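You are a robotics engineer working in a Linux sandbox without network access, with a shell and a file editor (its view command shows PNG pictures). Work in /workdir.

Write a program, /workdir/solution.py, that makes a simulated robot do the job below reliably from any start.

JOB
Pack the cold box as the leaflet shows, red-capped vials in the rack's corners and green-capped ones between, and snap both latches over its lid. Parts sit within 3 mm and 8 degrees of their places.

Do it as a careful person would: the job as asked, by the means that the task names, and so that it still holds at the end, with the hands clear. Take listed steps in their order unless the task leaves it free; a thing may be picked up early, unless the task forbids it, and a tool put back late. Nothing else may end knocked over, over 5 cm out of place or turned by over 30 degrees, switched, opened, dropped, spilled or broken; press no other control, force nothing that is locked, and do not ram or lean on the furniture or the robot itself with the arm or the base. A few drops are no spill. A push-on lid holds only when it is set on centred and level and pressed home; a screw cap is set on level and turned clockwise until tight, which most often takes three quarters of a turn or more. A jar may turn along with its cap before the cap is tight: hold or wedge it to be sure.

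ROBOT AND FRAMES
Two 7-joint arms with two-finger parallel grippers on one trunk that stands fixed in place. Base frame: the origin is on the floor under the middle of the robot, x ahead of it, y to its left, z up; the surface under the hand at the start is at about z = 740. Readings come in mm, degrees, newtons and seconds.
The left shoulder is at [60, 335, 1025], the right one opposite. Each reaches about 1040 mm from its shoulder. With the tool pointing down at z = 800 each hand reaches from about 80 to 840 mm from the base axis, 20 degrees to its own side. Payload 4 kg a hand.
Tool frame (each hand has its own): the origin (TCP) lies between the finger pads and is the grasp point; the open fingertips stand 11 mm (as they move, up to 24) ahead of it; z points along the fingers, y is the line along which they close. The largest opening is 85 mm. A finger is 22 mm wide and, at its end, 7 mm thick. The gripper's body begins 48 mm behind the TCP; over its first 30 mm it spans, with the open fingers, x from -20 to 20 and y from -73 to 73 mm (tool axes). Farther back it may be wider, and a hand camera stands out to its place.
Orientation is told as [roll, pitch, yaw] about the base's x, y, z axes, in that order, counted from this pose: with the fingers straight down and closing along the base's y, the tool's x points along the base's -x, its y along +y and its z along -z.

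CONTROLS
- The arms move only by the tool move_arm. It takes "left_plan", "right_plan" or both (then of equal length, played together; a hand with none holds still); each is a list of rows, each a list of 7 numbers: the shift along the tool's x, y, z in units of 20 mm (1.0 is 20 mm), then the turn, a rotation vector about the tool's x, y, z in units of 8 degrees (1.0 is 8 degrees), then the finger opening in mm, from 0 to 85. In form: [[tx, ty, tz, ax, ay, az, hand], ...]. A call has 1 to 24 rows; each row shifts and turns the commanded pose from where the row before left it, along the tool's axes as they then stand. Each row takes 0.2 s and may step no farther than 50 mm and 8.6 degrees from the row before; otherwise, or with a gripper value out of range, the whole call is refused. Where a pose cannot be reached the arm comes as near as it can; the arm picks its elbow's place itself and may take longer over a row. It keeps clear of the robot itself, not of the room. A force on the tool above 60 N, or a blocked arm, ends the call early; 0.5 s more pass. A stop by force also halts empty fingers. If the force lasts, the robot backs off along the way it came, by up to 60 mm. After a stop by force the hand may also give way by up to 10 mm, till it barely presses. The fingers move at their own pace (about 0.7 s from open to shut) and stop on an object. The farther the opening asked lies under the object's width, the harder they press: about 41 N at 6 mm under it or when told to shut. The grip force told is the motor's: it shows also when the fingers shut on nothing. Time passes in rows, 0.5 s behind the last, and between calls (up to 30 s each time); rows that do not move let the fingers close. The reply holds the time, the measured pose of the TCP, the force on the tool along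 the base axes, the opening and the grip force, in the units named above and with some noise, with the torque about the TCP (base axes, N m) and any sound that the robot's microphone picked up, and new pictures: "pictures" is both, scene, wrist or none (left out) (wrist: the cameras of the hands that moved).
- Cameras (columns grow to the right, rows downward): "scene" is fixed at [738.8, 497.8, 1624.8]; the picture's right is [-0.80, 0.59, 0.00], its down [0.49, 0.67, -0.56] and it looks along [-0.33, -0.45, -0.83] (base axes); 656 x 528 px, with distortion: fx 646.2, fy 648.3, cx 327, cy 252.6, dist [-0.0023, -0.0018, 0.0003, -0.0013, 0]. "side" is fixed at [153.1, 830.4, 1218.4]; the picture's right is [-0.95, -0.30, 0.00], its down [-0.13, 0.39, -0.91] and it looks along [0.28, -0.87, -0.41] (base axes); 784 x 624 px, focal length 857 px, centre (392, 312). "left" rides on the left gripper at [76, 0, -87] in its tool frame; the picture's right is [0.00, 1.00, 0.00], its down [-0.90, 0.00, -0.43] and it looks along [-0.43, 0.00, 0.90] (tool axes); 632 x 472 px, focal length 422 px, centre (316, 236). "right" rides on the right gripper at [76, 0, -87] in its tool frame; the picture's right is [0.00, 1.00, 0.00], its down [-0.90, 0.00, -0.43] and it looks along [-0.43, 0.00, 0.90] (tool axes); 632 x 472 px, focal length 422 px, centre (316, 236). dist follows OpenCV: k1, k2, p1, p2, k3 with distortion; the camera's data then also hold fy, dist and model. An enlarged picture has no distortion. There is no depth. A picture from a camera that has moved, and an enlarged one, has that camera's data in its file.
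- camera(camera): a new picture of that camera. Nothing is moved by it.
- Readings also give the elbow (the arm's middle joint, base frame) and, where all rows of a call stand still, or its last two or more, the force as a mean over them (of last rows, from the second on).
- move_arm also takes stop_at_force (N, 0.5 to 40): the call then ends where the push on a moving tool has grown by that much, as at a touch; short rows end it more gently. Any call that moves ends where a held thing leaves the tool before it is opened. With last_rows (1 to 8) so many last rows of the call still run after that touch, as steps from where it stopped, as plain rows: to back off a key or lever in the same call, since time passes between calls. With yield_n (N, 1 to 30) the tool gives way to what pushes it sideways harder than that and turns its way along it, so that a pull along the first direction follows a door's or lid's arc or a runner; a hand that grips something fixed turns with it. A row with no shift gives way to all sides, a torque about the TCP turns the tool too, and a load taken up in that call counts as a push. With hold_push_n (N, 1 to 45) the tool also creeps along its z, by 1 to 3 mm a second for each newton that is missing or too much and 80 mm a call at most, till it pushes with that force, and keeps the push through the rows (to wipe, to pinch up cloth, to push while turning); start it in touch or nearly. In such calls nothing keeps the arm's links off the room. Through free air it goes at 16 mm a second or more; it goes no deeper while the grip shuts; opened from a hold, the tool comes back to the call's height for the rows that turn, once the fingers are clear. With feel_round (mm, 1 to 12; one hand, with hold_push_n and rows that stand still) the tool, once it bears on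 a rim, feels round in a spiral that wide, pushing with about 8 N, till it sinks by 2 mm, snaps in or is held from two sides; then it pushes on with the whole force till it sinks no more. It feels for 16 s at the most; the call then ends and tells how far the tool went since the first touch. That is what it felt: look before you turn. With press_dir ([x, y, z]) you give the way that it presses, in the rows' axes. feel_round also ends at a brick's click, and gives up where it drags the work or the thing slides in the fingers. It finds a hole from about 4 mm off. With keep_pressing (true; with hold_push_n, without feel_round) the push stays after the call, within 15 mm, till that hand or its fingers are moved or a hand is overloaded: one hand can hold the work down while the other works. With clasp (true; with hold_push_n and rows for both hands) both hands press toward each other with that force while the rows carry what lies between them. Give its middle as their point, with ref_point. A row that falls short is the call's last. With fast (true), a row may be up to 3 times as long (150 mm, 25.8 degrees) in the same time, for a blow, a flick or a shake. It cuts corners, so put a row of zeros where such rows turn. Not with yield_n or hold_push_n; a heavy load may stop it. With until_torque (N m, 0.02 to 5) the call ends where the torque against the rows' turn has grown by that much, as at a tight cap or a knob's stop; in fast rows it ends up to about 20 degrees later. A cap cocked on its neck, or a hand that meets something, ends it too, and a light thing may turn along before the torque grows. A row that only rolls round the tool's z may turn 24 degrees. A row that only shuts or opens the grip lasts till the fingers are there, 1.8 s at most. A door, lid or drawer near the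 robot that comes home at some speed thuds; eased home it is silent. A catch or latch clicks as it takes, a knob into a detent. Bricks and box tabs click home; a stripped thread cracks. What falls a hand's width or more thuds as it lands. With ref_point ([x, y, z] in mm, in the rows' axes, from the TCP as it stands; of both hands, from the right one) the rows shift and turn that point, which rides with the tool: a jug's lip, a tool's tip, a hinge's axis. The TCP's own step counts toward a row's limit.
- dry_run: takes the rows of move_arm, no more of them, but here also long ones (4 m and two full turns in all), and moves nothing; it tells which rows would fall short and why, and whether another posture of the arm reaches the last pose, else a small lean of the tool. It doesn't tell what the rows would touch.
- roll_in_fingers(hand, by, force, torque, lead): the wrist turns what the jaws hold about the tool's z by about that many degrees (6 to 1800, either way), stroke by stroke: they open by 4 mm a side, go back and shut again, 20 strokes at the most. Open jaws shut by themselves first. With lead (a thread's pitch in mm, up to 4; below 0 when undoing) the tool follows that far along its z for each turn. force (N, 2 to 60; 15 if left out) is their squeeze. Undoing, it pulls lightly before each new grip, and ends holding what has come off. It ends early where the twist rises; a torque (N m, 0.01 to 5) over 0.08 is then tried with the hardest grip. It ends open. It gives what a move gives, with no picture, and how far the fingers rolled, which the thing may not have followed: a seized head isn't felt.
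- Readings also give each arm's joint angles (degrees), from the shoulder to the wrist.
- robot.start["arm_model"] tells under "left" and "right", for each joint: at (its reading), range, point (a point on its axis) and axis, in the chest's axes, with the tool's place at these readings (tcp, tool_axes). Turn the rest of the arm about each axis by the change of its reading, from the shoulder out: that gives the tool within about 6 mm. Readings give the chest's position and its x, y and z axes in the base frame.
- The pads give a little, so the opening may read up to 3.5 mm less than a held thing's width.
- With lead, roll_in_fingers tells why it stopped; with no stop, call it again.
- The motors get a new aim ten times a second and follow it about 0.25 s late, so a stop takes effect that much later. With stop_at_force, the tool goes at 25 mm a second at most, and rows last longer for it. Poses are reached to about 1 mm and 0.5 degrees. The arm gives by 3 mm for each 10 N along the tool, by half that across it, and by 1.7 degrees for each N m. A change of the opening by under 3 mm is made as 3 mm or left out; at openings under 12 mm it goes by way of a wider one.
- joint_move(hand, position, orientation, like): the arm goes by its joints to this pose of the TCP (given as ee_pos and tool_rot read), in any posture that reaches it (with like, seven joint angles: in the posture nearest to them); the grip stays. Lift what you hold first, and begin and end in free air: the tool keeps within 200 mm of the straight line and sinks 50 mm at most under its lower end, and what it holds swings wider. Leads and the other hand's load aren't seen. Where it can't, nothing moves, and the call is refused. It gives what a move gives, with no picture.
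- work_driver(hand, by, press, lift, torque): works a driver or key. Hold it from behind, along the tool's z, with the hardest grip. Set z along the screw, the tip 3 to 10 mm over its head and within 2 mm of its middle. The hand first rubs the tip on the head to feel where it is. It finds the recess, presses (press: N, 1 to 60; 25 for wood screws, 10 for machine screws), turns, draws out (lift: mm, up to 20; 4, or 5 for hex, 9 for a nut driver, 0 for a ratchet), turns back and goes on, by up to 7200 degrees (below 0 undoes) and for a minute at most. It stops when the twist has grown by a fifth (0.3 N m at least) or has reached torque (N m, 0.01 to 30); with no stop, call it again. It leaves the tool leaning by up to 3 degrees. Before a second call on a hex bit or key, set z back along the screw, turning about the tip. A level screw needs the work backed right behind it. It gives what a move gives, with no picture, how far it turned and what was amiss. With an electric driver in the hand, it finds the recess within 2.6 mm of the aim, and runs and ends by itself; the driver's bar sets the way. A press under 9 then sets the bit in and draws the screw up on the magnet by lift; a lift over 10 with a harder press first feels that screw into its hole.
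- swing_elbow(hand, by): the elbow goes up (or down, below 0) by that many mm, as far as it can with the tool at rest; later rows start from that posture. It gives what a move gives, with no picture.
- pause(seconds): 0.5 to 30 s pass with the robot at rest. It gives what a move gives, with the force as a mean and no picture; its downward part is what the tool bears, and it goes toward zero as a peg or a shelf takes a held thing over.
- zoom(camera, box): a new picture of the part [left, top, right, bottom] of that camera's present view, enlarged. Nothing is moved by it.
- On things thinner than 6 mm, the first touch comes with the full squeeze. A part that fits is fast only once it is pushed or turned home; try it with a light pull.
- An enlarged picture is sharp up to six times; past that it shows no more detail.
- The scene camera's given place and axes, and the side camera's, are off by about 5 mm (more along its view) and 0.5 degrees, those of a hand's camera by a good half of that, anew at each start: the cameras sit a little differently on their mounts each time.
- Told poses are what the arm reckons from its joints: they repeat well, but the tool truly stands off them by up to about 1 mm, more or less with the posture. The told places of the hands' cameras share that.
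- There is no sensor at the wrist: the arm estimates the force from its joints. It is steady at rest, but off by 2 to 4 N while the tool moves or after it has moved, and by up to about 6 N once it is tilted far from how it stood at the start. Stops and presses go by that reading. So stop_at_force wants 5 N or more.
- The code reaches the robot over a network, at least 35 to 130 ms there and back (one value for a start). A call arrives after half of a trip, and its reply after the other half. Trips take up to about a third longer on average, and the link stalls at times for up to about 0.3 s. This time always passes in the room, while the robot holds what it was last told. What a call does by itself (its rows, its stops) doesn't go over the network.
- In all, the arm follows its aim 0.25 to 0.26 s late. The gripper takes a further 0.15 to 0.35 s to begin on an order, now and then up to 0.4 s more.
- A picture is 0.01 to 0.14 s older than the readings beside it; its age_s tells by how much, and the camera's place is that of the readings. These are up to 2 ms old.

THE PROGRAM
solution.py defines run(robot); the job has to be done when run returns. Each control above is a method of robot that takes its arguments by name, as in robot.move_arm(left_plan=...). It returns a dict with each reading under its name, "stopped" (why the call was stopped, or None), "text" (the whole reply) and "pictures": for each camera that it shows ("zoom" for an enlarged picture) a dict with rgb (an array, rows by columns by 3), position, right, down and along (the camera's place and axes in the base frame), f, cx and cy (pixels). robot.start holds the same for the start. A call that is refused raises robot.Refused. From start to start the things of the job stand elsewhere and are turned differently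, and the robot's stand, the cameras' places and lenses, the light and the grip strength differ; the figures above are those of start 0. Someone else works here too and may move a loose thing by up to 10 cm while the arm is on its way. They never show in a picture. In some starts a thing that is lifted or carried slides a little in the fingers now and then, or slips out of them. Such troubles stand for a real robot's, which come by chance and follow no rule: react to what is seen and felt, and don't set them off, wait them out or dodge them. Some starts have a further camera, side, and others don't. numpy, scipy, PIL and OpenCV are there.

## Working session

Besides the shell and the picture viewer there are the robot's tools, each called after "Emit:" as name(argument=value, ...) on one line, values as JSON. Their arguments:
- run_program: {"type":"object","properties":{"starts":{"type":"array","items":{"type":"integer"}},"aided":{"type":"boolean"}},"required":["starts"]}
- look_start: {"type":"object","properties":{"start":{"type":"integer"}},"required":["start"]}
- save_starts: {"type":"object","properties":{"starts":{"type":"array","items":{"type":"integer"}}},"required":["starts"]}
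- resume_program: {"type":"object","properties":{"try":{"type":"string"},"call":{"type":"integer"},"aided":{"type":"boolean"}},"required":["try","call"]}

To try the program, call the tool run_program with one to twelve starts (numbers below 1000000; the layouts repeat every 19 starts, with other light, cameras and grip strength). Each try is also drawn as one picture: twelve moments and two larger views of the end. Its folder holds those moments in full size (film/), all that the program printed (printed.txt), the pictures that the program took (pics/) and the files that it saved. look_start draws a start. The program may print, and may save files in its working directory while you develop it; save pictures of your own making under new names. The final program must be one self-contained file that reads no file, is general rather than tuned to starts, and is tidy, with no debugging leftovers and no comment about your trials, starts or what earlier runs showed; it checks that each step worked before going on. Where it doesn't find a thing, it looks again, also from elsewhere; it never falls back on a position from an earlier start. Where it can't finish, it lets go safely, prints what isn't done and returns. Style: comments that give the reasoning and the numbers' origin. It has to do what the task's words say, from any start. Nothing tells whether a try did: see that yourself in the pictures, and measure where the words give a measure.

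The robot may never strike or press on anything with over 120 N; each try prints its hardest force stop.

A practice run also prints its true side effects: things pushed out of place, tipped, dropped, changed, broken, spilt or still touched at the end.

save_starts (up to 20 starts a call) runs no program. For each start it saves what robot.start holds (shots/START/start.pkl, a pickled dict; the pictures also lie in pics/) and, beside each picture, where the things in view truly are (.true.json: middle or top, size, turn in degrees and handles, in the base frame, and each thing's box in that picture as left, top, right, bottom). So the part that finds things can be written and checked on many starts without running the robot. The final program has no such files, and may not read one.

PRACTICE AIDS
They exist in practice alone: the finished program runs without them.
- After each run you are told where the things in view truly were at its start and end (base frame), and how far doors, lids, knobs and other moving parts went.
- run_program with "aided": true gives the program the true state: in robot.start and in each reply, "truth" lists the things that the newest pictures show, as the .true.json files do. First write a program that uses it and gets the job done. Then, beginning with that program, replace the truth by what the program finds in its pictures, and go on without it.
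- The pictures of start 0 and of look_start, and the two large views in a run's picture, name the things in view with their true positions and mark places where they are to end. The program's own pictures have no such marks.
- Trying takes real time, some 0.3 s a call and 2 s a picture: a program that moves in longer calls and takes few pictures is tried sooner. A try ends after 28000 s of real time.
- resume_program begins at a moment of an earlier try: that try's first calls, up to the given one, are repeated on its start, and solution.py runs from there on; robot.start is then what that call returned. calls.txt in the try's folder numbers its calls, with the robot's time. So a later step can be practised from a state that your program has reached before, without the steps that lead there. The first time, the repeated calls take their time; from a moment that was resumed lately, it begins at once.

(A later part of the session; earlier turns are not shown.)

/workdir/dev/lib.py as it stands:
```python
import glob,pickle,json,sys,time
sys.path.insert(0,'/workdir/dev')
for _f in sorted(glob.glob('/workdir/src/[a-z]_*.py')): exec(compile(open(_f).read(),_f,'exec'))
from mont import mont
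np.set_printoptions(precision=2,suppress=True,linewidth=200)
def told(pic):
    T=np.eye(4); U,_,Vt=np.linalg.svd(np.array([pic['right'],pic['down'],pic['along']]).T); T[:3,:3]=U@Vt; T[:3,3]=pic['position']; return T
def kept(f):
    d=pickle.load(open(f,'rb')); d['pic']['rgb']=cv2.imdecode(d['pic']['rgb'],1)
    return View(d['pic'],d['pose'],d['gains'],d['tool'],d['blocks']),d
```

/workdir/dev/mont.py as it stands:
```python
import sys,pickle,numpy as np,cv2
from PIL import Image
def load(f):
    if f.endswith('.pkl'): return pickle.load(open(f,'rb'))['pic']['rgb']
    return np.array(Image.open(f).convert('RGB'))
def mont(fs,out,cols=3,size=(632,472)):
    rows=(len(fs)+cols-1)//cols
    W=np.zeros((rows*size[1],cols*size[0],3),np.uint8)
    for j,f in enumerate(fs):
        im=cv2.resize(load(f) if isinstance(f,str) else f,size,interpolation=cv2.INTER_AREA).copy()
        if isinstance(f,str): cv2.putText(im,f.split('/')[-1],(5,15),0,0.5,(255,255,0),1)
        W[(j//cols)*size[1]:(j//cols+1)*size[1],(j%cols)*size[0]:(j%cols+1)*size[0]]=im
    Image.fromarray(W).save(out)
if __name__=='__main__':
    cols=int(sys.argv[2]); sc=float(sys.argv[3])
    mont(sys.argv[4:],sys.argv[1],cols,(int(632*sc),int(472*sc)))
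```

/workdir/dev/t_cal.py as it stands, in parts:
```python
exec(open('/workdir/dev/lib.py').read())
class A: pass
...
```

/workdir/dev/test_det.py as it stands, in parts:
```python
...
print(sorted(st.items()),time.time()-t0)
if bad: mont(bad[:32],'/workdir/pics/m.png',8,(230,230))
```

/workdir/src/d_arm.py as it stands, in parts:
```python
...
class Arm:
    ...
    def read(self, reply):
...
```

Emit:
run_program(starts=[0,2,3,5,7,8,9,10,11,13,16,20], aided=true)

```text
start 0: the program ran to its end; ended at 441 s after 290 calls; force stops 0; side effects: cold red is still touched; picture: runs/016_start0/film.png
truly, at the start (base frame, mm): blue cold box middle [525.0, 16.0, 805.0], turned -89.0 degrees; coolant pack middle [385.0, 355.0, 782.0], turned 1.0 degrees; coolant pack middle [385.0, 302.0, 782.0], turned 1.0 degrees; coolant pack middle [386.0, 249.0, 782.0], turned 1.0 degrees; coolant pack middle [386.0, 196.0, 782.0], turned 1.0 degrees; white vial rack middle [367.0, 15.0, 780.0], turned -89.0 degrees; red-capped vial middle [402.0, -59.0, 767.0], turned -27.0 degrees; green-capped vial middle [397.0, 100.0, 767.0], turned -139.0 degrees; red-capped vial middle [417.0, -123.0, 767.0], turned -167.0 degrees; green-capped vial middle [397.0, 145.0, 767.0], turned -99.0 degrees; green-capped vial middle [352.0, 100.0, 767.0], turned -59.0 degrees; red-capped vial middle [354.0, -70.0, 767.0], turned -59.0 degrees; green-capped vial middle [364.0, 158.0, 767.0], turned 104.0 degrees; red-capped vial middle [370.0, -117.0, 767.0], turned 44.0 degrees; grey inner cover middle [511.0, 210.0, 754.0], turned 94.0 degrees; yellow temperature logger middle [350.0, -269.0, 756.0], turned 99.0 degrees
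truly, at the end (base frame, mm): blue cold box middle [525.0, 16.0, 805.0], turned -89.0 degrees; coolant pack middle [525.0, 70.0, 798.0], turned -179.0 degrees; coolant pack middle [579.0, 17.0, 798.0], turned 91.0 degrees; coolant pack middle [472.0, 16.0, 798.0], turned -90.0 degrees; coolant pack middle [526.0, -37.0, 798.0], turned 1.0 degrees; white vial rack middle [526.0, 17.0, 796.0], turned 1.0 degrees; red-capped vial middle [553.0, -12.0, 905.0], turned -131.0 degrees; green-capped vial middle [397.0, 100.0, 767.0], turned -139.0 degrees; red-capped vial middle [501.0, -9.0, 787.0], turned 74.0 degrees; green-capped vial middle [397.0, 145.0, 767.0], turned -99.0 degrees; green-capped vial middle [352.0, 100.0, 767.0], turned -59.0 degrees; red-capped vial middle [500.0, 41.0, 787.0], turned 164.0 degrees; green-capped vial middle [364.0, 158.0, 767.0], turned 104.0 degrees; red-capped vial middle [551.0, 42.0, 787.0], turned 0.0 degrees; grey inner cover middle [511.0, 210.0, 754.0], turned 94.0 degrees; yellow temperature logger middle [350.0, -269.0, 756.0], turned 99.0 degrees
13 the red-capped vial did not go in

start 2: the program ran to its end; ended at 353 s after 187 calls; force stops 0; side effects: none; picture: runs/016_start2/film.png
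truly, at the start (base frame, mm): blue cold box middle [475.0, -70.0, 805.0], turned -90.0 degrees; coolant pack middle [338.0, 269.0, 782.0], turned 0.0 degrees; coolant pack middle [338.0, 216.0, 782.0], turned 0.0 degrees; coolant pack middle [338.0, 163.0, 782.0], turned 0.0 degrees; coolant pack middle [338.0, 110.0, 782.0], turned 0.0 degrees; white vial rack middle [317.0, -71.0, 780.0], turned -90.0 degrees; red-capped vial middle [348.0, -155.0, 767.0], turned -140.0 degrees; green-capped vial middle [348.0, 15.0, 767.0], turned -140.0 degrees; red-capped vial middle [349.0, -200.0, 767.0], turned -100.0 degrees; green-capped vial middle [348.0, 60.0, 767.0], turned -100.0 degrees; green-capped vial middle [303.0, 14.0, 767.0], turned -60.0 degrees; red-capped vial middle [303.0, -156.0, 767.0], turned -60.0 degrees; green-capped vial middle [303.0, 59.0, 767.0], turned -20.0 degrees; red-capped vial middle [298.0, -220.0, 767.0], turned 65.0 degrees; grey inner cover middle [491.0, 231.0, 754.0], turned 65.0 degrees; yellow temperature logger middle [309.0, -385.0, 756.0], turned -44.0 degrees
truly, at the end (base frame, mm): blue cold box middle [475.0, -70.0, 805.0], turned -90.0 degrees; coolant pack middle [475.0, -16.0, 798.0], turned -180.0 degrees; coolant pack middle [530.0, -70.0, 798.0], turned 90.0 degrees; coolant pack middle [421.0, -71.0, 798.0], turned -90.0 degrees; coolant pack middle [474.0, -93.0, 800.0], turned 65.0 degrees; white vial rack middle [483.0, -53.0, 821.0], turned -82.0 degrees; red-capped vial middle [348.0, -155.0, 767.0], turned -140.0 degrees; green-capped vial middle [348.0, 15.0, 767.0], turned -140.0 degrees; red-capped vial middle [349.0, -200.0, 767.0], turned -100.0 degrees; green-capped vial middle [348.0, 60.0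, 767.0], turned -100.0 degrees; green-capped vial middle [303.0, 14.0, 767.0], turned -60.0 degrees; red-capped vial middle [463.0, -44.0, 812.0], turned 149.0 degrees; green-capped vial middle [303.0, 59.0, 767.0], turned -20.0 degrees; red-capped vial middle [503.0, -33.0, 801.0], turned -169.0 degrees; grey inner cover middle [491.0, 231.0, 754.0], turned 65.0 degrees; yellow temperature logger middle [309.0, -385.0, 756.0], turned -44.0 degrees
3 enough

start 3: the program ran to its end; ended at 492 s after 298 calls; force stops 0; side effects: none; picture: runs/016_start3/film.png
truly, at the start (base frame, mm): blue cold box middle [538.0, 8.0, 805.0], turned -90.0 degrees; coolant pack middle [398.0, 348.0, 782.0], turned 0.0 degrees; coolant pack middle [399.0, 295.0, 782.0], turned 0.0 degrees; coolant pack middle [399.0, 242.0, 782.0], turned 0.0 degrees; coolant pack middle [399.0, 189.0, 782.0], turned 0.0 degrees; white vial rack middle [380.0, 7.0, 780.0], turned -90.0 degrees; red-capped vial middle [411.0, -77.0, 767.0], turned -140.0 degrees; green-capped vial middle [410.0, 93.0, 767.0], turned -140.0 degrees; red-capped vial middle [411.0, -122.0, 767.0], turned -100.0 degrees; green-capped vial middle [410.0, 138.0, 767.0], turned -100.0 degrees; green-capped vial middle [365.0, 92.0, 767.0], turned -60.0 degrees; red-capped vial middle [366.0, -78.0, 767.0], turned -60.0 degrees; green-capped vial middle [365.0, 137.0, 767.0], turned -20.0 degrees; red-capped vial middle [366.0, -123.0, 767.0], turned -20.0 degrees; grey inner cover middle [565.0, 286.0, 754.0], turned -155.0 degrees; yellow temperature logger middle [358.0, -249.0, 756.0], turned 144.0 degrees
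truly, at the end (base frame, mm): blue cold box middle [538.0, 8.0, 805.0], turned -90.0 degrees; coolant pack middle [537.0, 62.0, 798.0], turned -180.0 degrees; coolant pack middle [591.0, 8.0, 798.0], turned 90.0 degrees; coolant pack middle [484.0, 8.0, 798.0], turned -90.0 degrees; coolant pack middle [539.0, -45.0, 798.0], turned 0.0 degrees; white vial rack middle [538.0, 9.0, 796.0], turned -90.0 degrees; red-capped vial middle [561.0, -7.0, 791.0], turned 164.0 degrees; green-capped vial middle [410.0, 93.0, 767.0], turned -140.0 degrees; red-capped vial middle [513.0, -17.0, 787.0], turned 109.0 degrees; green-capped vial middle [516.0, 44.0, 812.0], turned 86.0 degrees; green-capped vial middle [547.0, 31.0, 802.0], turned 4.0 degrees; red-capped vial middle [513.0, 33.0, 787.0], turned 16.0 degrees; green-capped vial middle [404.0, 113.0, 767.0], turned 8.0 degrees; red-capped vial middle [563.0, 34.0, 787.0], turned -35.0 degrees; grey inner cover middle [565.0, 286.0, 754.0], turned -155.0 degrees; yellow temperature logger middle [358.0, -249.0, 756.0], turned 144.0 degrees
8 enough

start 5: the program ran to its end; ended at 660 s after 412 calls; force stops 0; side effects: none; picture: runs/016_start5/film.png
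truly, at the start (base frame, mm): blue cold box middle [528.0, 30.0, 805.0], turned -89.0 degrees; coolant pack middle [387.0, 368.0, 782.0], turned 1.0 degrees; coolant pack middle [388.0, 315.0, 782.0], turned 1.0 degrees; coolant pack middle [388.0, 262.0, 782.0], turned 1.0 degrees; coolant pack middle [389.0, 209.0, 782.0], turned 1.0 degrees; white vial rack middle [380.0, 18.0, 780.0], turned 5.0 degrees; red-capped vial middle [402.0, -57.0, 767.0], turned -139.0 degrees; green-capped vial middle [400.0, 113.0, 767.0], turned -139.0 degrees; red-capped vial middle [402.0, -102.0, 767.0], turned -99.0 degrees; green-capped vial middle [400.0, 158.0, 767.0], turned -99.0 degrees; green-capped vial middle [366.0, 119.0, 767.0], turned 86.0 degrees; red-capped vial middle [357.0, -57.0, 767.0], turned -59.0 degrees; green-capped vial middle [355.0, 158.0, 767.0], turned -19.0 degrees; red-capped vial middle [357.0, -102.0, 767.0], turned -19.0 degrees; grey inner cover middle [570.0, 363.0, 754.0], turned 107.0 degrees; yellow temperature logger middle [361.0, -251.0, 756.0], turned -62.0 degrees
truly, at the end (base frame, mm): blue cold box middle [528.0, 30.0, 805.0], turned -89.0 degrees; coolant pack middle [582.0, 29.0, 798.0], turned 91.0 degrees; coolant pack middle [527.0, 84.0, 798.0], turned 1.0 degrees; coolant pack middle [475.0, 28.0, 798.0], turned -89.0 degrees; coolant pack middle [528.0, -23.0, 798.0], turned 1.0 degrees; white vial rack middle [529.0, 30.0, 796.0], turned 91.0 degrees; red-capped vial middle [554.0, 5.0, 787.0], turned 102.0 degrees; green-capped vial middle [530.0, 6.0, 787.0], turned -171.0 degrees; red-capped vial middle [505.0, 5.0, 787.0], turned 3.0 degrees; green-capped vial middle [504.0, 29.0, 787.0], turned 171.0 degrees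; green-capped vial middle [529.0, 56.0, 787.0], turned -153.0 degrees; red-capped vial middle [504.0, 55.0, 787.0], turned 137.0 degrees; green-capped vial middle [554.0, 30.0, 787.0], turned 27.0 degrees; red-capped vial middle [554.0, 56.0, 787.0], turned -52.0 degrees; grey inner cover middle [533.0, 78.0, 869.0], turned 93.0 degrees; yellow temperature logger middle [517.0, -6.0, 826.0], turned 27.0 degrees
13 enough

start 7: the program ran to its end; ended at 698 s after 438 calls; force stops 0; side effects: none; picture: runs/016_start7/film.png
truly, at the start (base frame, mm): blue cold box middle [482.0, -120.0, 805.0], turned -90.0 degrees; coolant pack middle [345.0, 220.0, 782.0], turned 0.0 degrees; coolant pack middle [345.0, 167.0, 782.0], turned 0.0 degrees; coolant pack middle [345.0, 114.0, 782.0], turned 0.0 degrees; coolant pack middle [345.0, 61.0, 782.0], turned 0.0 degrees; white vial rack middle [324.0, -120.0, 780.0], turned -90.0 degrees; red-capped vial middle [364.0, -215.0, 767.0], turned -33.0 degrees; green-capped vial middle [374.0, -34.0, 767.0], turned -53.0 degrees; red-capped vial middle [355.0, -250.0, 767.0], turned -100.0 degrees; green-capped vial middle [355.0, 10.0, 767.0], turned -100.0 degrees; green-capped vial middle [310.0, -35.0, 767.0], turned -60.0 degrees; red-capped vial middle [319.0, -199.0, 767.0], turned -6.0 degrees; green-capped vial middle [310.0, 10.0, 767.0], turned -20.0 degrees; red-capped vial middle [310.0, -250.0, 767.0], turned -20.0 degrees; grey inner cover middle [481.0, 73.0, 754.0], turned -70.0 degrees; yellow temperature logger middle [299.0, -411.0, 756.0], turned -110.0 degrees
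truly, at the end (base frame, mm): blue cold box middle [482.0, -120.0, 805.0], turned -90.0 degrees; coolant pack middle [482.0, -67.0, 798.0], turned 180.0 degrees; coolant pack middle [536.0, -120.0, 798.0], turned 90.0 degrees; coolant pack middle [428.0, -120.0, 798.0], turned -90.0 degrees; coolant pack middle [481.0, -173.0, 798.0], turned 0.0 degrees; white vial rack middle [483.0, -121.0, 796.0], turned -90.0 degrees; red-capped vial middle [508.0, -146.0, 787.0], turned -162.0 degrees; green-capped vial middle [483.0, -146.0, 787.0], turned -143.0 degrees; red-capped vial middle [458.0, -96.0, 787.0], turned -54.0 degrees; green-capped vial middle [458.0, -121.0, 787.0], turned 170.0 degrees; green-capped vial middle [483.0, -96.0, 787.0], turned 118.0 degrees; red-capped vial middle [458.0, -146.0, 787.0], turned -54.0 degrees; green-capped vial middle [508.0, -121.0, 787.0], turned 116.0 degrees; red-capped vial middle [508.0, -96.0, 787.0], turned -144.0 degrees; grey inner cover middle [457.0, 68.0, 788.0], turned -155.0 degrees; yellow temperature logger middle [366.0, -301.0, 756.0], turned -92.0 degrees
13 enough

start 8: the program ran to its end; ended at 640 s after 403 calls; force stops 0; side effects: none; picture: runs/016_start8/film.png
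truly, at the start (base frame, mm): blue cold box middle [482.0, -20.0, 805.0], turned -90.0 degrees; coolant pack middle [345.0, 320.0, 782.0], turned 0.0 degrees; coolant pack middle [345.0, 267.0, 782.0], turned 0.0 degrees; coolant pack middle [345.0, 214.0, 782.0], turned 0.0 degrees; coolant pack middle [345.0, 161.0, 782.0], turned 0.0 degrees; white vial rack middle [324.0, -20.0, 780.0], turned -90.0 degrees; red-capped vial middle [355.0, -105.0, 767.0], turned -140.0 degrees; green-capped vial middle [355.0, 65.0, 767.0], turned -140.0 degrees; red-capped vial middle [355.0, -150.0, 767.0], turned -100.0 degrees; green-capped vial middle [355.0, 110.0, 767.0], turned -100.0 degrees; green-capped vial middle [304.0, 77.0, 767.0], turned -127.0 degrees; red-capped vial middle [310.0, -105.0, 767.0], turned -60.0 degrees; green-capped vial middle [310.0, 110.0, 767.0], turned -20.0 degrees; red-capped vial middle [310.0, -150.0, 767.0], turned -20.0 degrees; grey inner cover middle [507.0, 264.0, 754.0], turned 139.0 degrees; yellow temperature logger middle [287.0, -231.0, 756.0], turned -71.0 degrees
truly, at the end (base frame, mm): blue cold box middle [482.0, -20.0, 805.0], turned -90.0 degrees; coolant pack middle [482.0, 33.0, 798.0], turned -180.0 degrees; coolant pack middle [536.0, -20.0, 798.0], turned 90.0 degrees; coolant pack middle [429.0, -20.0, 798.0], turned -90.0 degrees; coolant pack middle [481.0, -73.0, 798.0], turned 0.0 degrees; white vial rack middle [481.0, -19.0, 796.0], turned -90.0 degrees; red-capped vial middle [506.0, -44.0, 787.0], turned 100.0 degrees; green-capped vial middle [481.0, -44.0, 787.0], turned -170.0 degrees; red-capped vial middle [456.0, -43.0, 787.0], turned 109.0 degrees; green-capped vial middle [456.0, -19.0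, 787.0], turned 170.0 degrees; green-capped vial middle [481.0, 6.0, 787.0], turned 52.0 degrees; red-capped vial middle [455.0, 6.0, 787.0], turned 17.0 degrees; green-capped vial middle [506.0, -19.0, 787.0], turned -80.0 degrees; red-capped vial middle [506.0, 7.0, 787.0], turned -55.0 degrees; grey inner cover middle [482.0, -19.0, 841.0], turned -180.0 degrees; yellow temperature logger middle [455.0, -52.0, 855.0], turned -76.0 degrees
13 enough

start 9: the program ran to its end; ended at 346 s after 189 calls; force stops 0; side effects: none; picture: runs/016_start9/film.png
truly, at the start (base frame, mm): blue cold box middle [480.0, -73.0, 805.0], turned -89.0 degrees; coolant pack middle [339.0, 266.0, 782.0], turned 1.0 degrees; coolant pack middle [340.0, 213.0, 782.0], turned 1.0 degrees; coolant pack middle [340.0, 160.0, 782.0], turned 1.0 degrees; coolant pack middle [341.0, 107.0, 782.0], turned 1.0 degrees; white vial rack middle [322.0, -74.0, 780.0], turned -89.0 degrees; red-capped vial middle [354.0, -159.0, 767.0], turned -139.0 degrees; green-capped vial middle [352.0, 11.0, 767.0], turned -139.0 degrees; red-capped vial middle [355.0, -204.0, 767.0], turned -99.0 degrees; green-capped vial middle [351.0, 56.0, 767.0], turned -99.0 degrees; green-capped vial middle [295.0, -4.0, 767.0], turned -88.0 degrees; red-capped vial middle [294.0, -163.0, 767.0], turned -160.0 degrees; green-capped vial middle [297.0, 68.0, 767.0], turned 113.0 degrees; red-capped vial middle [310.0, -205.0, 767.0], turned -19.0 degrees; grey inner cover middle [517.0, 137.0, 754.0], turned -18.0 degrees; yellow temperature logger middle [346.0, -355.0, 756.0], turned -105.0 degrees
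truly, at the end (base frame, mm): blue cold box middle [480.0, -73.0, 805.0], turned -89.0 degrees; coolant pack middle [479.0, -19.0, 798.0], turned -179.0 degrees; coolant pack middle [535.0, -71.0, 798.0], turned 91.0 degrees; coolant pack middle [427.0, -74.0, 798.0], turned -90.0 degrees; coolant pack middle [486.0, -92.0, 805.0], turned -103.0 degrees; white vial rack middle [463.0, -54.0, 873.0], turned 0.0 degrees; red-capped vial middle [354.0, -159.0, 767.0], turned -139.0 degrees; green-capped vial middle [352.0, 11.0, 767.0], turned -139.0 degrees; red-capped vial middle [355.0, -204.0, 767.0], turned -99.0 degrees; green-capped vial middle [351.0, 56.0, 767.0], turned -99.0 degrees; green-capped vial middle [295.0, -4.0, 767.0], turned -88.0 degrees; red-capped vial middle [325.0, -106.0, 756.0], turned -112.0 degrees; green-capped vial middle [297.0, 68.0, 767.0], turned 113.0 degrees; red-capped vial middle [466.0, -49.0, 772.0], turned 151.0 degrees; grey inner cover middle [517.0, 137.0, 754.0], turned -18.0 degrees; yellow temperature logger middle [346.0, -355.0, 756.0], turned -105.0 degrees
3 enough

start 10: the program ran to its end; ended at 401 s after 222 calls; force stops 0; side effects: none; picture: runs/016_start10/film.png
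truly, at the start (base frame, mm): blue cold box middle [622.0, 8.0, 805.0], turned -88.0 degrees; coolant pack middle [474.0, 343.0, 782.0], turned 2.0 degrees; coolant pack middle [476.0, 290.0, 782.0], turned 2.0 degrees; coolant pack middle [478.0, 238.0, 782.0], turned 2.0 degrees; coolant pack middle [479.0, 185.0, 782.0], turned 2.0 degrees; white vial rack middle [464.0, 3.0, 780.0], turned -88.0 degrees; red-capped vial middle [498.0, -81.0, 767.0], turned -138.0 degrees; green-capped vial middle [489.0, 79.0, 767.0], turned -47.0 degrees; red-capped vial middle [491.0, -141.0, 767.0], turned 8.0 degrees; green-capped vial middle [491.0, 134.0, 767.0], turned -98.0 degrees; green-capped vial middle [447.0, 87.0, 767.0], turned -58.0 degrees; red-capped vial middle [453.0, -82.0, 767.0], turned -58.0 degrees; green-capped vial middle [446.0, 132.0, 767.0], turned -18.0 degrees; red-capped vial middle [455.0, -127.0, 767.0], turned -18.0 degrees; grey inner cover middle [657.0, 321.0, 754.0], turned 20.0 degrees; yellow temperature logger middle [477.0, -283.0, 756.0], turned 174.0 degrees
truly, at the end (base frame, mm): blue cold box middle [622.0, 8.0, 805.0], turned -88.0 degrees; coolant pack middle [620.0, 62.0, 798.0], turned -178.0 degrees; coolant pack middle [675.0, 10.0, 798.0], turned 92.0 degrees; coolant pack middle [569.0, 7.0, 798.0], turned -88.0 degrees; coolant pack middle [625.0, -46.0, 798.0], turned 2.0 degrees; white vial rack middle [622.0, 9.0, 796.0], turned -89.0 degrees; red-capped vial middle [592.0, 15.0, 795.0], turned 7.0 degrees; green-capped vial middle [489.0, 79.0, 767.0], turned -47.0 degrees; red-capped vial middle [597.0, 33.0, 787.0], turned 35.0 degrees; green-capped vial middle [447.0, 87.0, 767.0], turned -58.0 degrees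; red-capped vial middle [530.0, -85.0, 756.0], turned 179.0 degrees; green-capped vial middle [446.0, 132.0, 767.0], turned -18.0 degrees; red-capped vial middle [621.0, -15.0, 791.0], turned -109.0 degrees; grey inner cover middle [657.0, 321.0, 754.0], turned 20.0 degrees; yellow temperature logger middle [477.0, -283.0, 756.0], turned 174.0 degrees; white cold box lid middle [636.0, -223.0, 771.0], turned 88.0 degrees
5 enough

start 11: the program ran to its end; ended at 223 s after 109 calls; force stops 0; side effects: none; picture: runs/016_start11/film.png
truly, at the start (base frame, mm): blue cold box middle [539.0, 24.0, 805.0], turned -93.0 degrees; coolant pack middle [421.0, 371.0, 782.0], turned -3.0 degrees; coolant pack middle [418.0, 318.0, 782.0], turned -3.0 degrees; coolant pack middle [415.0, 265.0, 782.0], turned -3.0 degrees; coolant pack middle [412.0, 213.0, 782.0], turned -3.0 degrees; white vial rack middle [381.0, 33.0, 780.0], turned -93.0 degrees; red-capped vial middle [408.0, -54.0, 767.0], turned -143.0 degrees; green-capped vial middle [417.0, 116.0, 767.0], turned -143.0 degrees; red-capped vial middle [405.0, -99.0, 767.0], turned -103.0 degrees; green-capped vial middle [419.0, 161.0, 767.0], turned -103.0 degrees; green-capped vial middle [372.0, 119.0, 767.0], turned -63.0 degrees; red-capped vial middle [363.0, -51.0, 767.0], turned -63.0 degrees; green-capped vial middle [374.0, 164.0, 767.0], turned -23.0 degrees; red-capped vial middle [340.0, -113.0, 767.0], turned 123.0 degrees; grey inner cover middle [587.0, 296.0, 754.0], turned 172.0 degrees; yellow temperature logger middle [362.0, -238.0, 756.0], turned 157.0 degrees
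truly, at the end (base frame, mm): blue cold box middle [539.0, 23.0, 805.0], turned -93.0 degrees; coolant pack middle [549.0, 2.0, 792.0], turned -95.0 degrees; coolant pack middle [476.0, 220.0, 782.0], turned 72.0 degrees; coolant pack middle [538.0, 20.0, 773.0], turned 91.0 degrees; coolant pack middle [520.0, 45.0, 813.0], turned 2.0 degrees; white vial rack middle [381.0, 33.0, 780.0], turned -93.0 degrees; red-capped vial middle [408.0, -54.0, 767.0], turned -143.0 degrees; green-capped vial middle [417.0, 116.0, 767.0], turned -143.0 degrees; red-capped vial middle [405.0, -99.0, 767.0], turned -103.0 degrees; green-capped vial middle [419.0, 161.0, 767.0], turned -103.0 degrees; green-capped vial middle [372.0, 119.0, 767.0], turned -63.0 degrees; red-capped vial middle [363.0, -51.0, 767.0], turned -63.0 degrees; green-capped vial middle [374.0, 164.0, 767.0], turned -23.0 degrees; red-capped vial middle [340.0, -113.0, 767.0], turned 123.0 degrees; grey inner cover middle [587.0, 296.0, 754.0], turned 172.0 degrees; yellow temperature logger middle [362.0, -238.0, 756.0], turned 157.0 degrees
0 enough

start 13: the program ran to its end; ended at 395 s after 218 calls; force stops 0; side effects: none; picture: runs/016_start13/film.png
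truly, at the start (base frame, mm): blue cold box middle [482.0, -20.0, 805.0], turned -90.0 degrees; coolant pack middle [345.0, 320.0, 782.0], turned 0.0 degrees; coolant pack middle [345.0, 267.0, 782.0], turned 0.0 degrees; coolant pack middle [345.0, 214.0, 782.0], turned 0.0 degrees; coolant pack middle [345.0, 161.0, 782.0], turned 0.0 degrees; white vial rack middle [324.0, -20.0, 780.0], turned -90.0 degrees; red-capped vial middle [355.0, -105.0, 767.0], turned -140.0 degrees; green-capped vial middle [366.0, 54.0, 767.0], turned 131.0 degrees; red-capped vial middle [355.0, -150.0, 767.0], turned -100.0 degrees; green-capped vial middle [369.0, 120.0, 767.0], turned 106.0 degrees; green-capped vial middle [310.0, 65.0, 767.0], turned -60.0 degrees; red-capped vial middle [310.0, -105.0, 767.0], turned -60.0 degrees; green-capped vial middle [310.0, 110.0, 767.0], turned -20.0 degrees; red-capped vial middle [310.0, -150.0, 767.0], turned -20.0 degrees; grey inner cover middle [488.0, 259.0, 754.0], turned -28.0 degrees; yellow temperature logger middle [295.0, -216.0, 756.0], turned 43.0 degrees
truly, at the end (base frame, mm): blue cold box middle [482.0, -20.0, 805.0], turned -90.0 degrees; coolant pack middle [482.0, 34.0, 798.0], turned -180.0 degrees; coolant pack middle [535.0, -20.0, 798.0], turned 90.0 degrees; coolant pack middle [428.0, -20.0, 798.0], turned -90.0 degrees; coolant pack middle [482.0, -73.0, 798.0], turned 0.0 degrees; white vial rack middle [483.0, -19.0, 796.0], turned 0.0 degrees; red-capped vial middle [416.0, -79.0, 882.0], turned 177.0 degrees; green-capped vial middle [366.0, 54.0, 767.0], turned 131.0 degrees; red-capped vial middle [506.0, -48.0, 791.0], turned -67.0 degrees; green-capped vial middle [369.0, 120.0, 767.0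], turned 106.0 degrees; green-capped vial middle [310.0, 65.0, 767.0], turned -60.0 degrees; red-capped vial middle [476.0, -8.0, 791.0], turned -55.0 degrees; green-capped vial middle [310.0, 110.0, 767.0], turned -20.0 degrees; red-capped vial middle [510.0, 8.0, 799.0], turned -36.0 degrees; grey inner cover middle [488.0, 259.0, 754.0], turned -28.0 degrees; yellow temperature logger middle [295.0, -216.0, 756.0], turned 43.0 degrees
5 enough

start 16: the program ran to its end; ended at 371 s after 203 calls; force stops 0; side effects: none; picture: runs/016_start16/film.png
truly, at the start (base frame, mm): blue cold box middle [533.0, 4.0, 805.0], turned -91.0 degrees; coolant pack middle [402.0, 346.0, 782.0], turned -1.0 degrees; coolant pack middle [401.0, 293.0, 782.0], turned -1.0 degrees; coolant pack middle [400.0, 240.0, 782.0], turned -1.0 degrees; coolant pack middle [399.0, 187.0, 782.0], turned -1.0 degrees; white vial rack middle [375.0, 7.0, 780.0], turned -91.0 degrees; red-capped vial middle [405.0, -79.0, 767.0], turned -141.0 degrees; green-capped vial middle [397.0, 87.0, 767.0], turned 172.0 degrees; red-capped vial middle [404.0, -124.0, 767.0], turned -101.0 degrees; green-capped vial middle [408.0, 136.0, 767.0], turned -101.0 degrees; green-capped vial middle [363.0, 92.0, 767.0], turned -61.0 degrees; red-capped vial middle [360.0, -78.0, 767.0], turned -61.0 degrees; green-capped vial middle [363.0, 137.0, 767.0], turned -21.0 degrees; red-capped vial middle [359.0, -123.0, 767.0], turned -21.0 degrees; grey inner cover middle [575.0, 260.0, 754.0], turned 112.0 degrees; yellow temperature logger middle [341.0, -226.0, 756.0], turned 123.0 degrees
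truly, at the end (base frame, mm): blue cold box middle [533.0, 4.0, 805.0], turned -91.0 degrees; coolant pack middle [535.0, 58.0, 798.0], turned 179.0 degrees; coolant pack middle [588.0, 2.0, 798.0], turned 89.0 degrees; coolant pack middle [479.0, 5.0, 798.0], turned -91.0 degrees; coolant pack middle [537.0, -24.0, 805.0], turned 96.0 degrees; white vial rack middle [520.0, 32.0, 832.0], turned -148.0 degrees; red-capped vial middle [405.0, -79.0, 767.0], turned -141.0 degrees; green-capped vial middle [397.0, 87.0, 767.0], turned 172.0 degrees; red-capped vial middle [404.0, -124.0, 767.0], turned -101.0 degrees; green-capped vial middle [408.0, 136.0, 767.0], turned -101.0 degrees; green-capped vial middle [363.0, 92.0, 767.0], turned -61.0 degrees; red-capped vial middle [477.0, -21.0, 836.0], turned -166.0 degrees; green-capped vial middle [363.0, 137.0, 767.0], turned -21.0 degrees; red-capped vial middle [549.0, -1.0, 783.0], turned -116.0 degrees; grey inner cover middle [575.0, 260.0, 754.0], turned 112.0 degrees; yellow temperature logger middle [341.0, -226.0, 756.0], turned 123.0 degrees
3 enough

start 20: the program ran to its end; ended at 616 s after 378 calls; force stops 0; side effects: none; picture: runs/016_start20/film.png
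truly, at the start (base frame, mm): blue cold box middle [432.0, -42.0, 805.0], turned -87.0 degrees; coolant pack middle [278.0, 291.0, 782.0], turned 3.0 degrees; coolant pack middle [280.0, 238.0, 782.0], turned 3.0 degrees; coolant pack middle [283.0, 185.0, 782.0], turned 3.0 degrees; coolant pack middle [286.0, 132.0, 782.0], turned 3.0 degrees; white vial rack middle [275.0, -50.0, 780.0], turned -87.0 degrees; red-capped vial middle [310.0, -133.0, 767.0], turned -137.0 degrees; green-capped vial middle [301.0, 37.0, 767.0], turned -137.0 degrees; red-capped vial middle [328.0, -190.0, 767.0], turned -5.0 degrees; green-capped vial middle [317.0, 77.0, 767.0], turned 140.0 degrees; green-capped vial middle [256.0, 34.0, 767.0], turned -57.0 degrees; red-capped vial middle [265.0, -136.0, 767.0], turned -57.0 degrees; green-capped vial middle [261.0, 74.0, 767.0], turned -171.0 degrees; red-capped vial middle [268.0, -180.0, 767.0], turned -17.0 degrees; grey inner cover middle [492.0, 268.0, 754.0], turned -173.0 degrees; yellow temperature logger middle [306.0, -348.0, 756.0], turned 14.0 degrees
truly, at the end (base frame, mm): blue cold box middle [432.0, -42.0, 805.0], turned -87.0 degrees; coolant pack middle [430.0, 12.0, 798.0], turned 3.0 degrees; coolant pack middle [487.0, -39.0, 798.0], turned -87.0 degrees; coolant pack middle [379.0, -45.0, 798.0], turned -87.0 degrees; coolant pack middle [435.0, -95.0, 798.0], turned 3.0 degrees; white vial rack middle [433.0, -41.0, 796.0], turned -87.0 degrees; red-capped vial middle [459.0, -64.0, 787.0], turned 109.0 degrees; green-capped vial middle [414.0, -33.0, 793.0], turned -179.0 degrees; red-capped vial middle [410.0, -67.0, 787.0], turned -122.0 degrees; green-capped vial middle [364.0, 60.0, 756.0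], turned 108.0 degrees; green-capped vial middle [432.0, -16.0, 787.0], turned -28.0 degrees; red-capped vial middle [407.0, -18.0, 787.0], turned 143.0 degrees; green-capped vial middle [457.0, -39.0, 787.0], turned -78.0 degrees; red-capped vial middle [457.0, -14.0, 787.0], turned -91.0 degrees; grey inner cover middle [435.0, -19.0, 869.0], turned -173.0 degrees; yellow temperature logger middle [412.0, -93.0, 849.0], turned 9.0 degrees
11 enough
```

```bash
cd /workdir && grep -A3 "red-capped" runs/016_start0/log.txt | tail -0; tail -22 runs/016_start0/log.txt | cut -c1-150; python3 - <<'E'
exec(open('/workdir/dev/lib.py').read())
import collections
G=collections.defaultdict(list)
for f in sorted(glob.glob('runs/016_*/v*mess*.pkl')):
    G[(f.split('/')[1][4:],f.split('_mess')[1][:-4])].append(f)
ims=[]
for k,fs in G.items():
    im=kept(fs[min(1,len(fs)-1)])[0].picture['rgb'][40:440,90:540].copy(); cv2.putText(im,f"{k[0]} {k[1]} n{len(fs)}",(3,22),0,.8,(255,0,255),2); ims.append(im)
mont(ims,'pics/m.png',8,(250,222)); print(len(ims))
print(str(kept(fs[0])[1]['truth'])[:600])
E
```

```text
[234 380s] closed 14.7 [ 1.6 -3.5  0.8]
[235 381s] grasped [ 0.  -0.1  0.   0.  -0.  -0. ] [0.68, 15.0, 0.23]
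[240 388s] load 0.56 SLID [-2.6 -4.3  0.9 -7.1  4.1 -0. ] [1.0, 22.0, 0.41] 14.7
[240 388s] box refit [-0.3, 0.33, 0.02, -0.03] [1.0, 51.0, 0.12]
[240 388s] base [-0.47, 0.24, 16.36, 89.86] [0.5, 59.0, 0.2]
[242 393s] settled 1 [-0.1 -0.2 -0.3] [-0.1 -0.  -0.1]
[243 395s] STOP stopped in row 5 (right hand): the force on the tool changed by as much as was asked; the commanded pose now lies on the row's line, a
[244 396s] lowered [-0.7  0.4 14.3  0.1  0.1 -0.2] [ 1.2 -0.3  0.1]
[247 401s] elbow right 76 58 [ 59.  43.  25.  70.   6.  68. -87.]
[249 402s] load 0.29 SLID [-2.2 -3.8 -1.4 -5.6  3.3 -0. ] [1.0, 22.0, 0.29] 14.7
[249 402s] box refit [-0.12, 0.06, -0.27, 0.07] [1.0, 50.0, 0.14]
[249 402s] base [0.07, 0.15, 16.29, 90.19] [0.76, 44.0, 0.21]
[260 414s] settled 9 [-0.3  0.4  0.2] [-0.   0.   0.3]
[261 416s] STOP stopped in row 5 (right hand): the force on the tool changed by as much as was asked; the commanded pose now lies on the row's line, a
[262 417s] lowered [-0.7 -0.4 13.  -0.4  0.   0.2] [2.5 0.5 0.4]
[265 422s] elbow right 70 54 [ 61.  44.  22.  71.  16.  67. -95.]
[267 423s] load 1.0 14.7
[267 423s] box refit [0.17, -0.17, 0.02, -0.04] [1.0, 43.0, 0.31]
[267 423s] base [0.34, -0.0, 16.27, 90.08] [0.43, 12.0, 0.39]
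[278 435s] settled 9 [-0.8 -0.3  1.2] [-0.2 -0.1 -0.3]
[279 437s] STOP stopped in row 5 (right hand): the force on the tool changed by as much as was asked; the commanded pose now lies on the row's line, a
[280 438s] lowered [-0.2 -0.1 12.9  0.3  0.1 -0.2] [ 1.8 -1.  -0.8]
41
[{'name': 'blue cold box', 'centre': [480.0, -73.0, 805.0], 'size': [184.0, 166.0, 115.0], 'yaw': -89.0, 'tilt': 0, 'foot_top_z': [748.0, 863.0]}, {'name': 'coolant pack', 'centre': [479.0, -19.0, 798.0], 'size': [82.0, 19.0, 68.0], 'yaw': -179.0, 'tilt': 0, 'foot_top_z': [764.0, 832.0]}, {'name': 'coolant pack', 'centre': [535.0, -71.0, 798.0], 'size': [82.0, 19.0, 68.0], 'yaw': 91.0, 'tilt': 0, 'foot_top_z': [764.0, 832.0]}, {'name': 'coolant pack', 'centre': [427.0, -74.0, 798.0], 'size': [82.0, 19.0, 68.0], 'yaw': -90.0, 'tilt': 0, 'foot_top_z': [764.0, 832.0]}, {'name': 'coolant pack', 'c
```

View /workdir/pics/m.png

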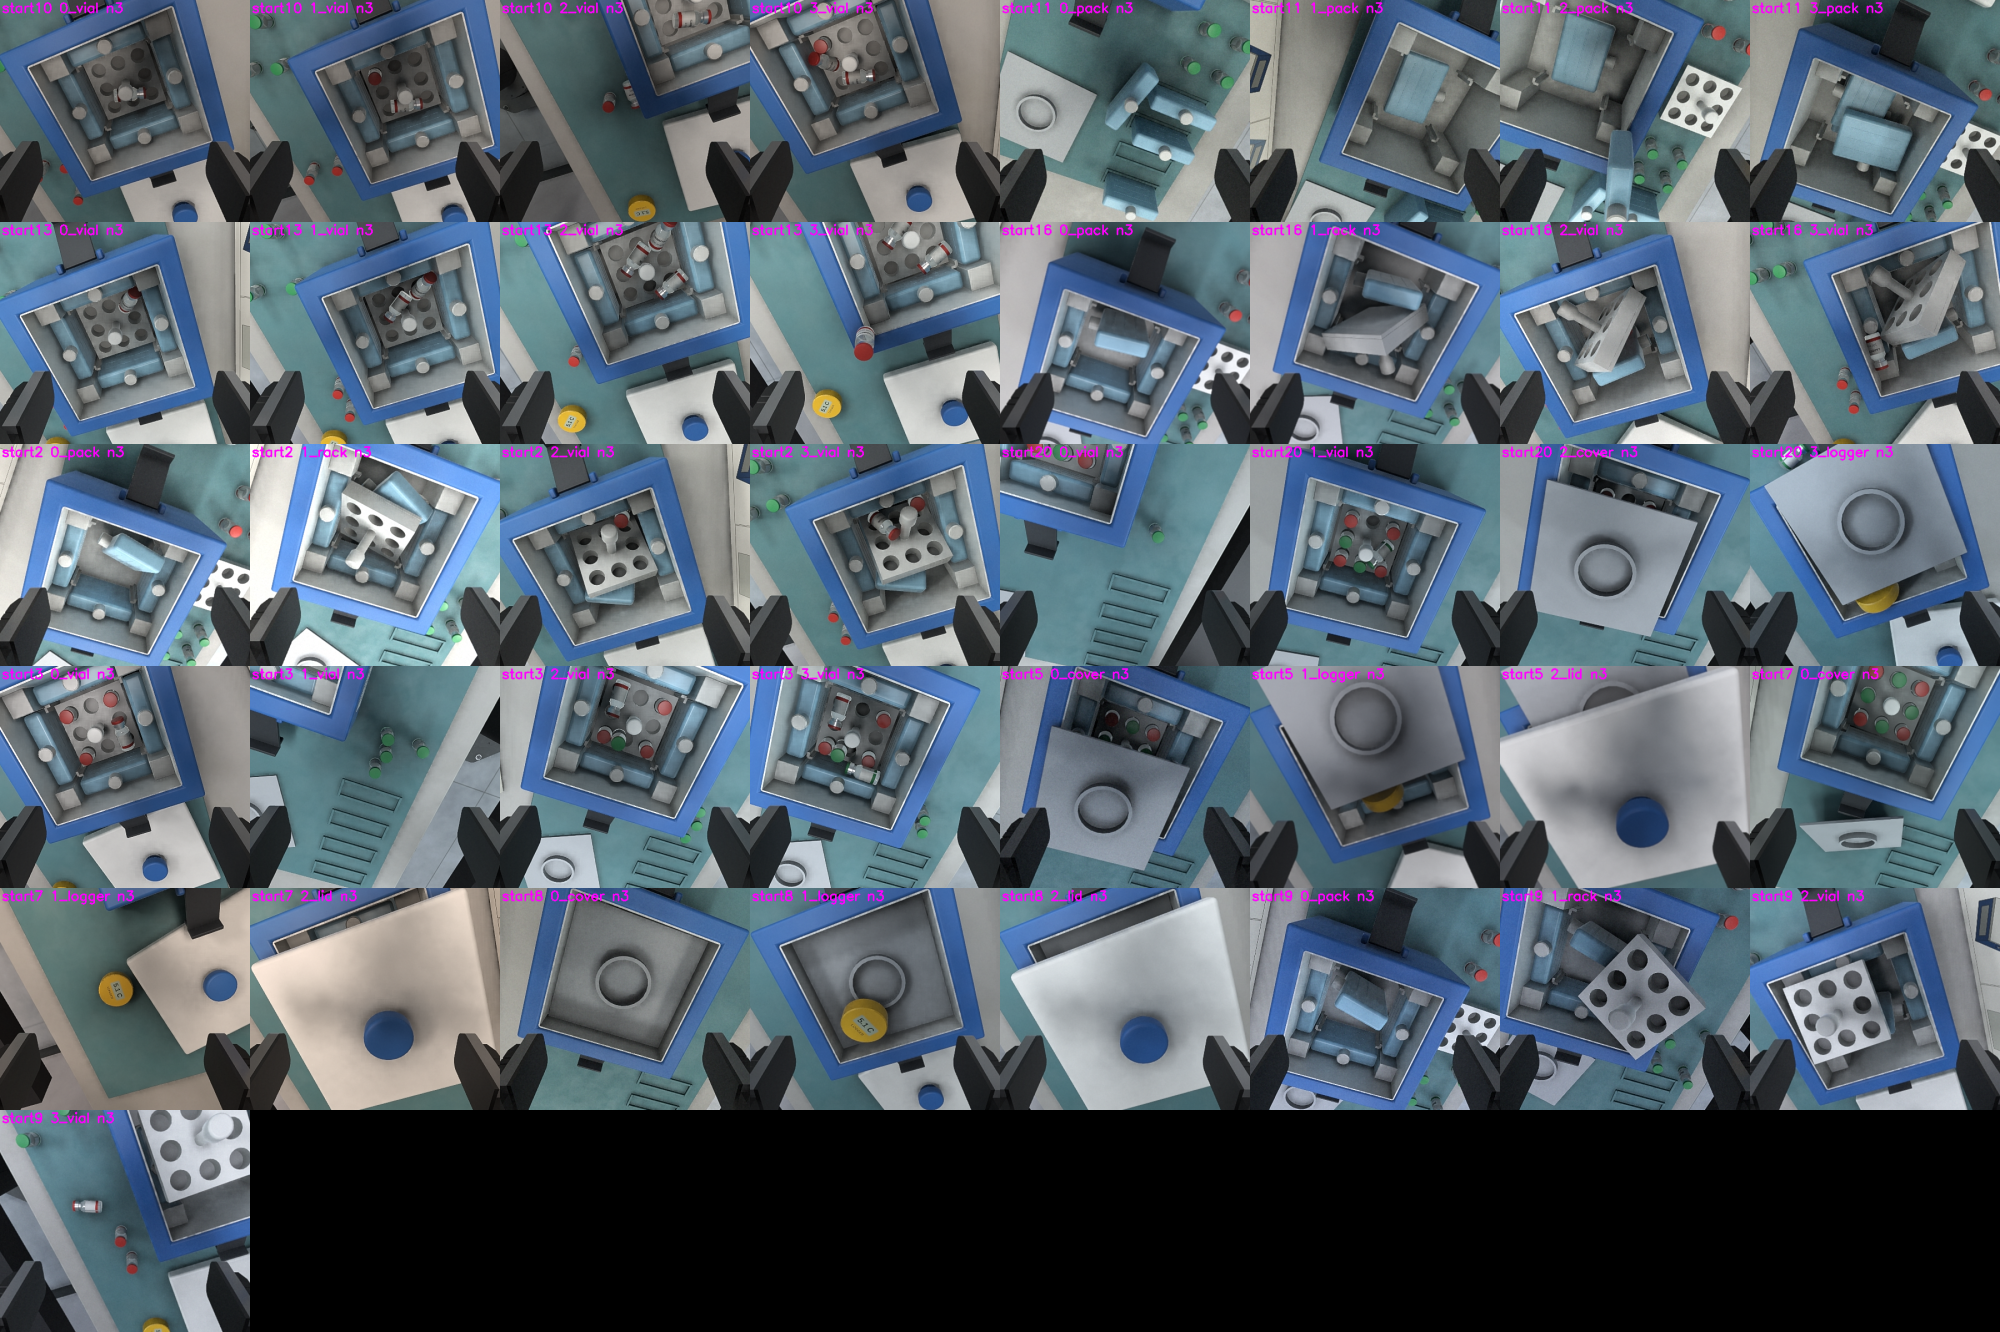

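```bash
cd /workdir && python3 - <<'E'
exec(open('/workdir/dev/lib.py').read())
fs=sorted(glob.glob('runs/016_start0/v*'))[-11:]
print(fs)
fits=sorted(glob.glob('runs/016_start0/fit*'))[-14:]
ims=[kept(f)[0].picture['rgb'] for f in fs if 'zoom' in f or 'blocked' in f or 'hover' in f][:4]
mont(ims+fits[:8],'pics/m.png',4,(474,380))
E
tail -32 runs/016_start0/log.txt | head -12 | cut -c1-150
```

```text
['runs/016_start0/v066_pick.pkl', 'runs/016_start0/v067_grasped.pkl', 'runs/016_start0/v068_hover.pkl', 'runs/016_start0/v069_zoom.pkl', 'runs/016_start0/v070_blocked.pkl', 'runs/016_start0/v071_hover.pkl', 'runs/016_start0/v072_zoom.pkl', 'runs/016_start0/v073_blocked.pkl', 'runs/016_start0/v074_hover.pkl', 'runs/016_start0/v075_zoom.pkl', 'runs/016_start0/v076_blocked.pkl']
[219 357s] base [-0.51, 0.6, 16.32, 89.75] [0.83, 159.0, 0.12]
[222 363s] settled 2 [-0.1 -0.2 -0.5] [ 0.3 -0.1  0.2]
[223 365s] lowered [ 0.3  0.3  4.5  0.2 -0.1  0.3] [ 2.  -1.6 -0.7]
[226 368s] placed [ 0.6  0.1 -1.   0.   0.   0. ] [0.64, 23.0, 0.76]
[228 372s] grasp red-capped vial [402.1 -59.2 748.3] -0.0 (np.float64(14.180065859340296), np.int64(240), Hold(lean=15, offset=5))
[230 375s] pick 30 [401.9 -59.2 748.3] -0.0 [0.91, 32.0, 0.16]
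[230 375s]    all [402.  -59.2 748.2] -0.0
[232 378s] pick 0 [402.  -59.2 748.2] -0.0 [0.77, 27.0, 0.14]
[232 378s]    all [401.9 -59.3 747.7] -0.0
[233 379s] settled 1 [-0.1 -0.  -0.6] [ 0.2  0.2 -0.3]
[234 380s] closed 14.7 [ 1.6 -3.5  0.8]
[235 381s] grasped [ 0.  -0.1  0.   0.  -0.  -0. ] [0.68, 15.0, 0.23]
```

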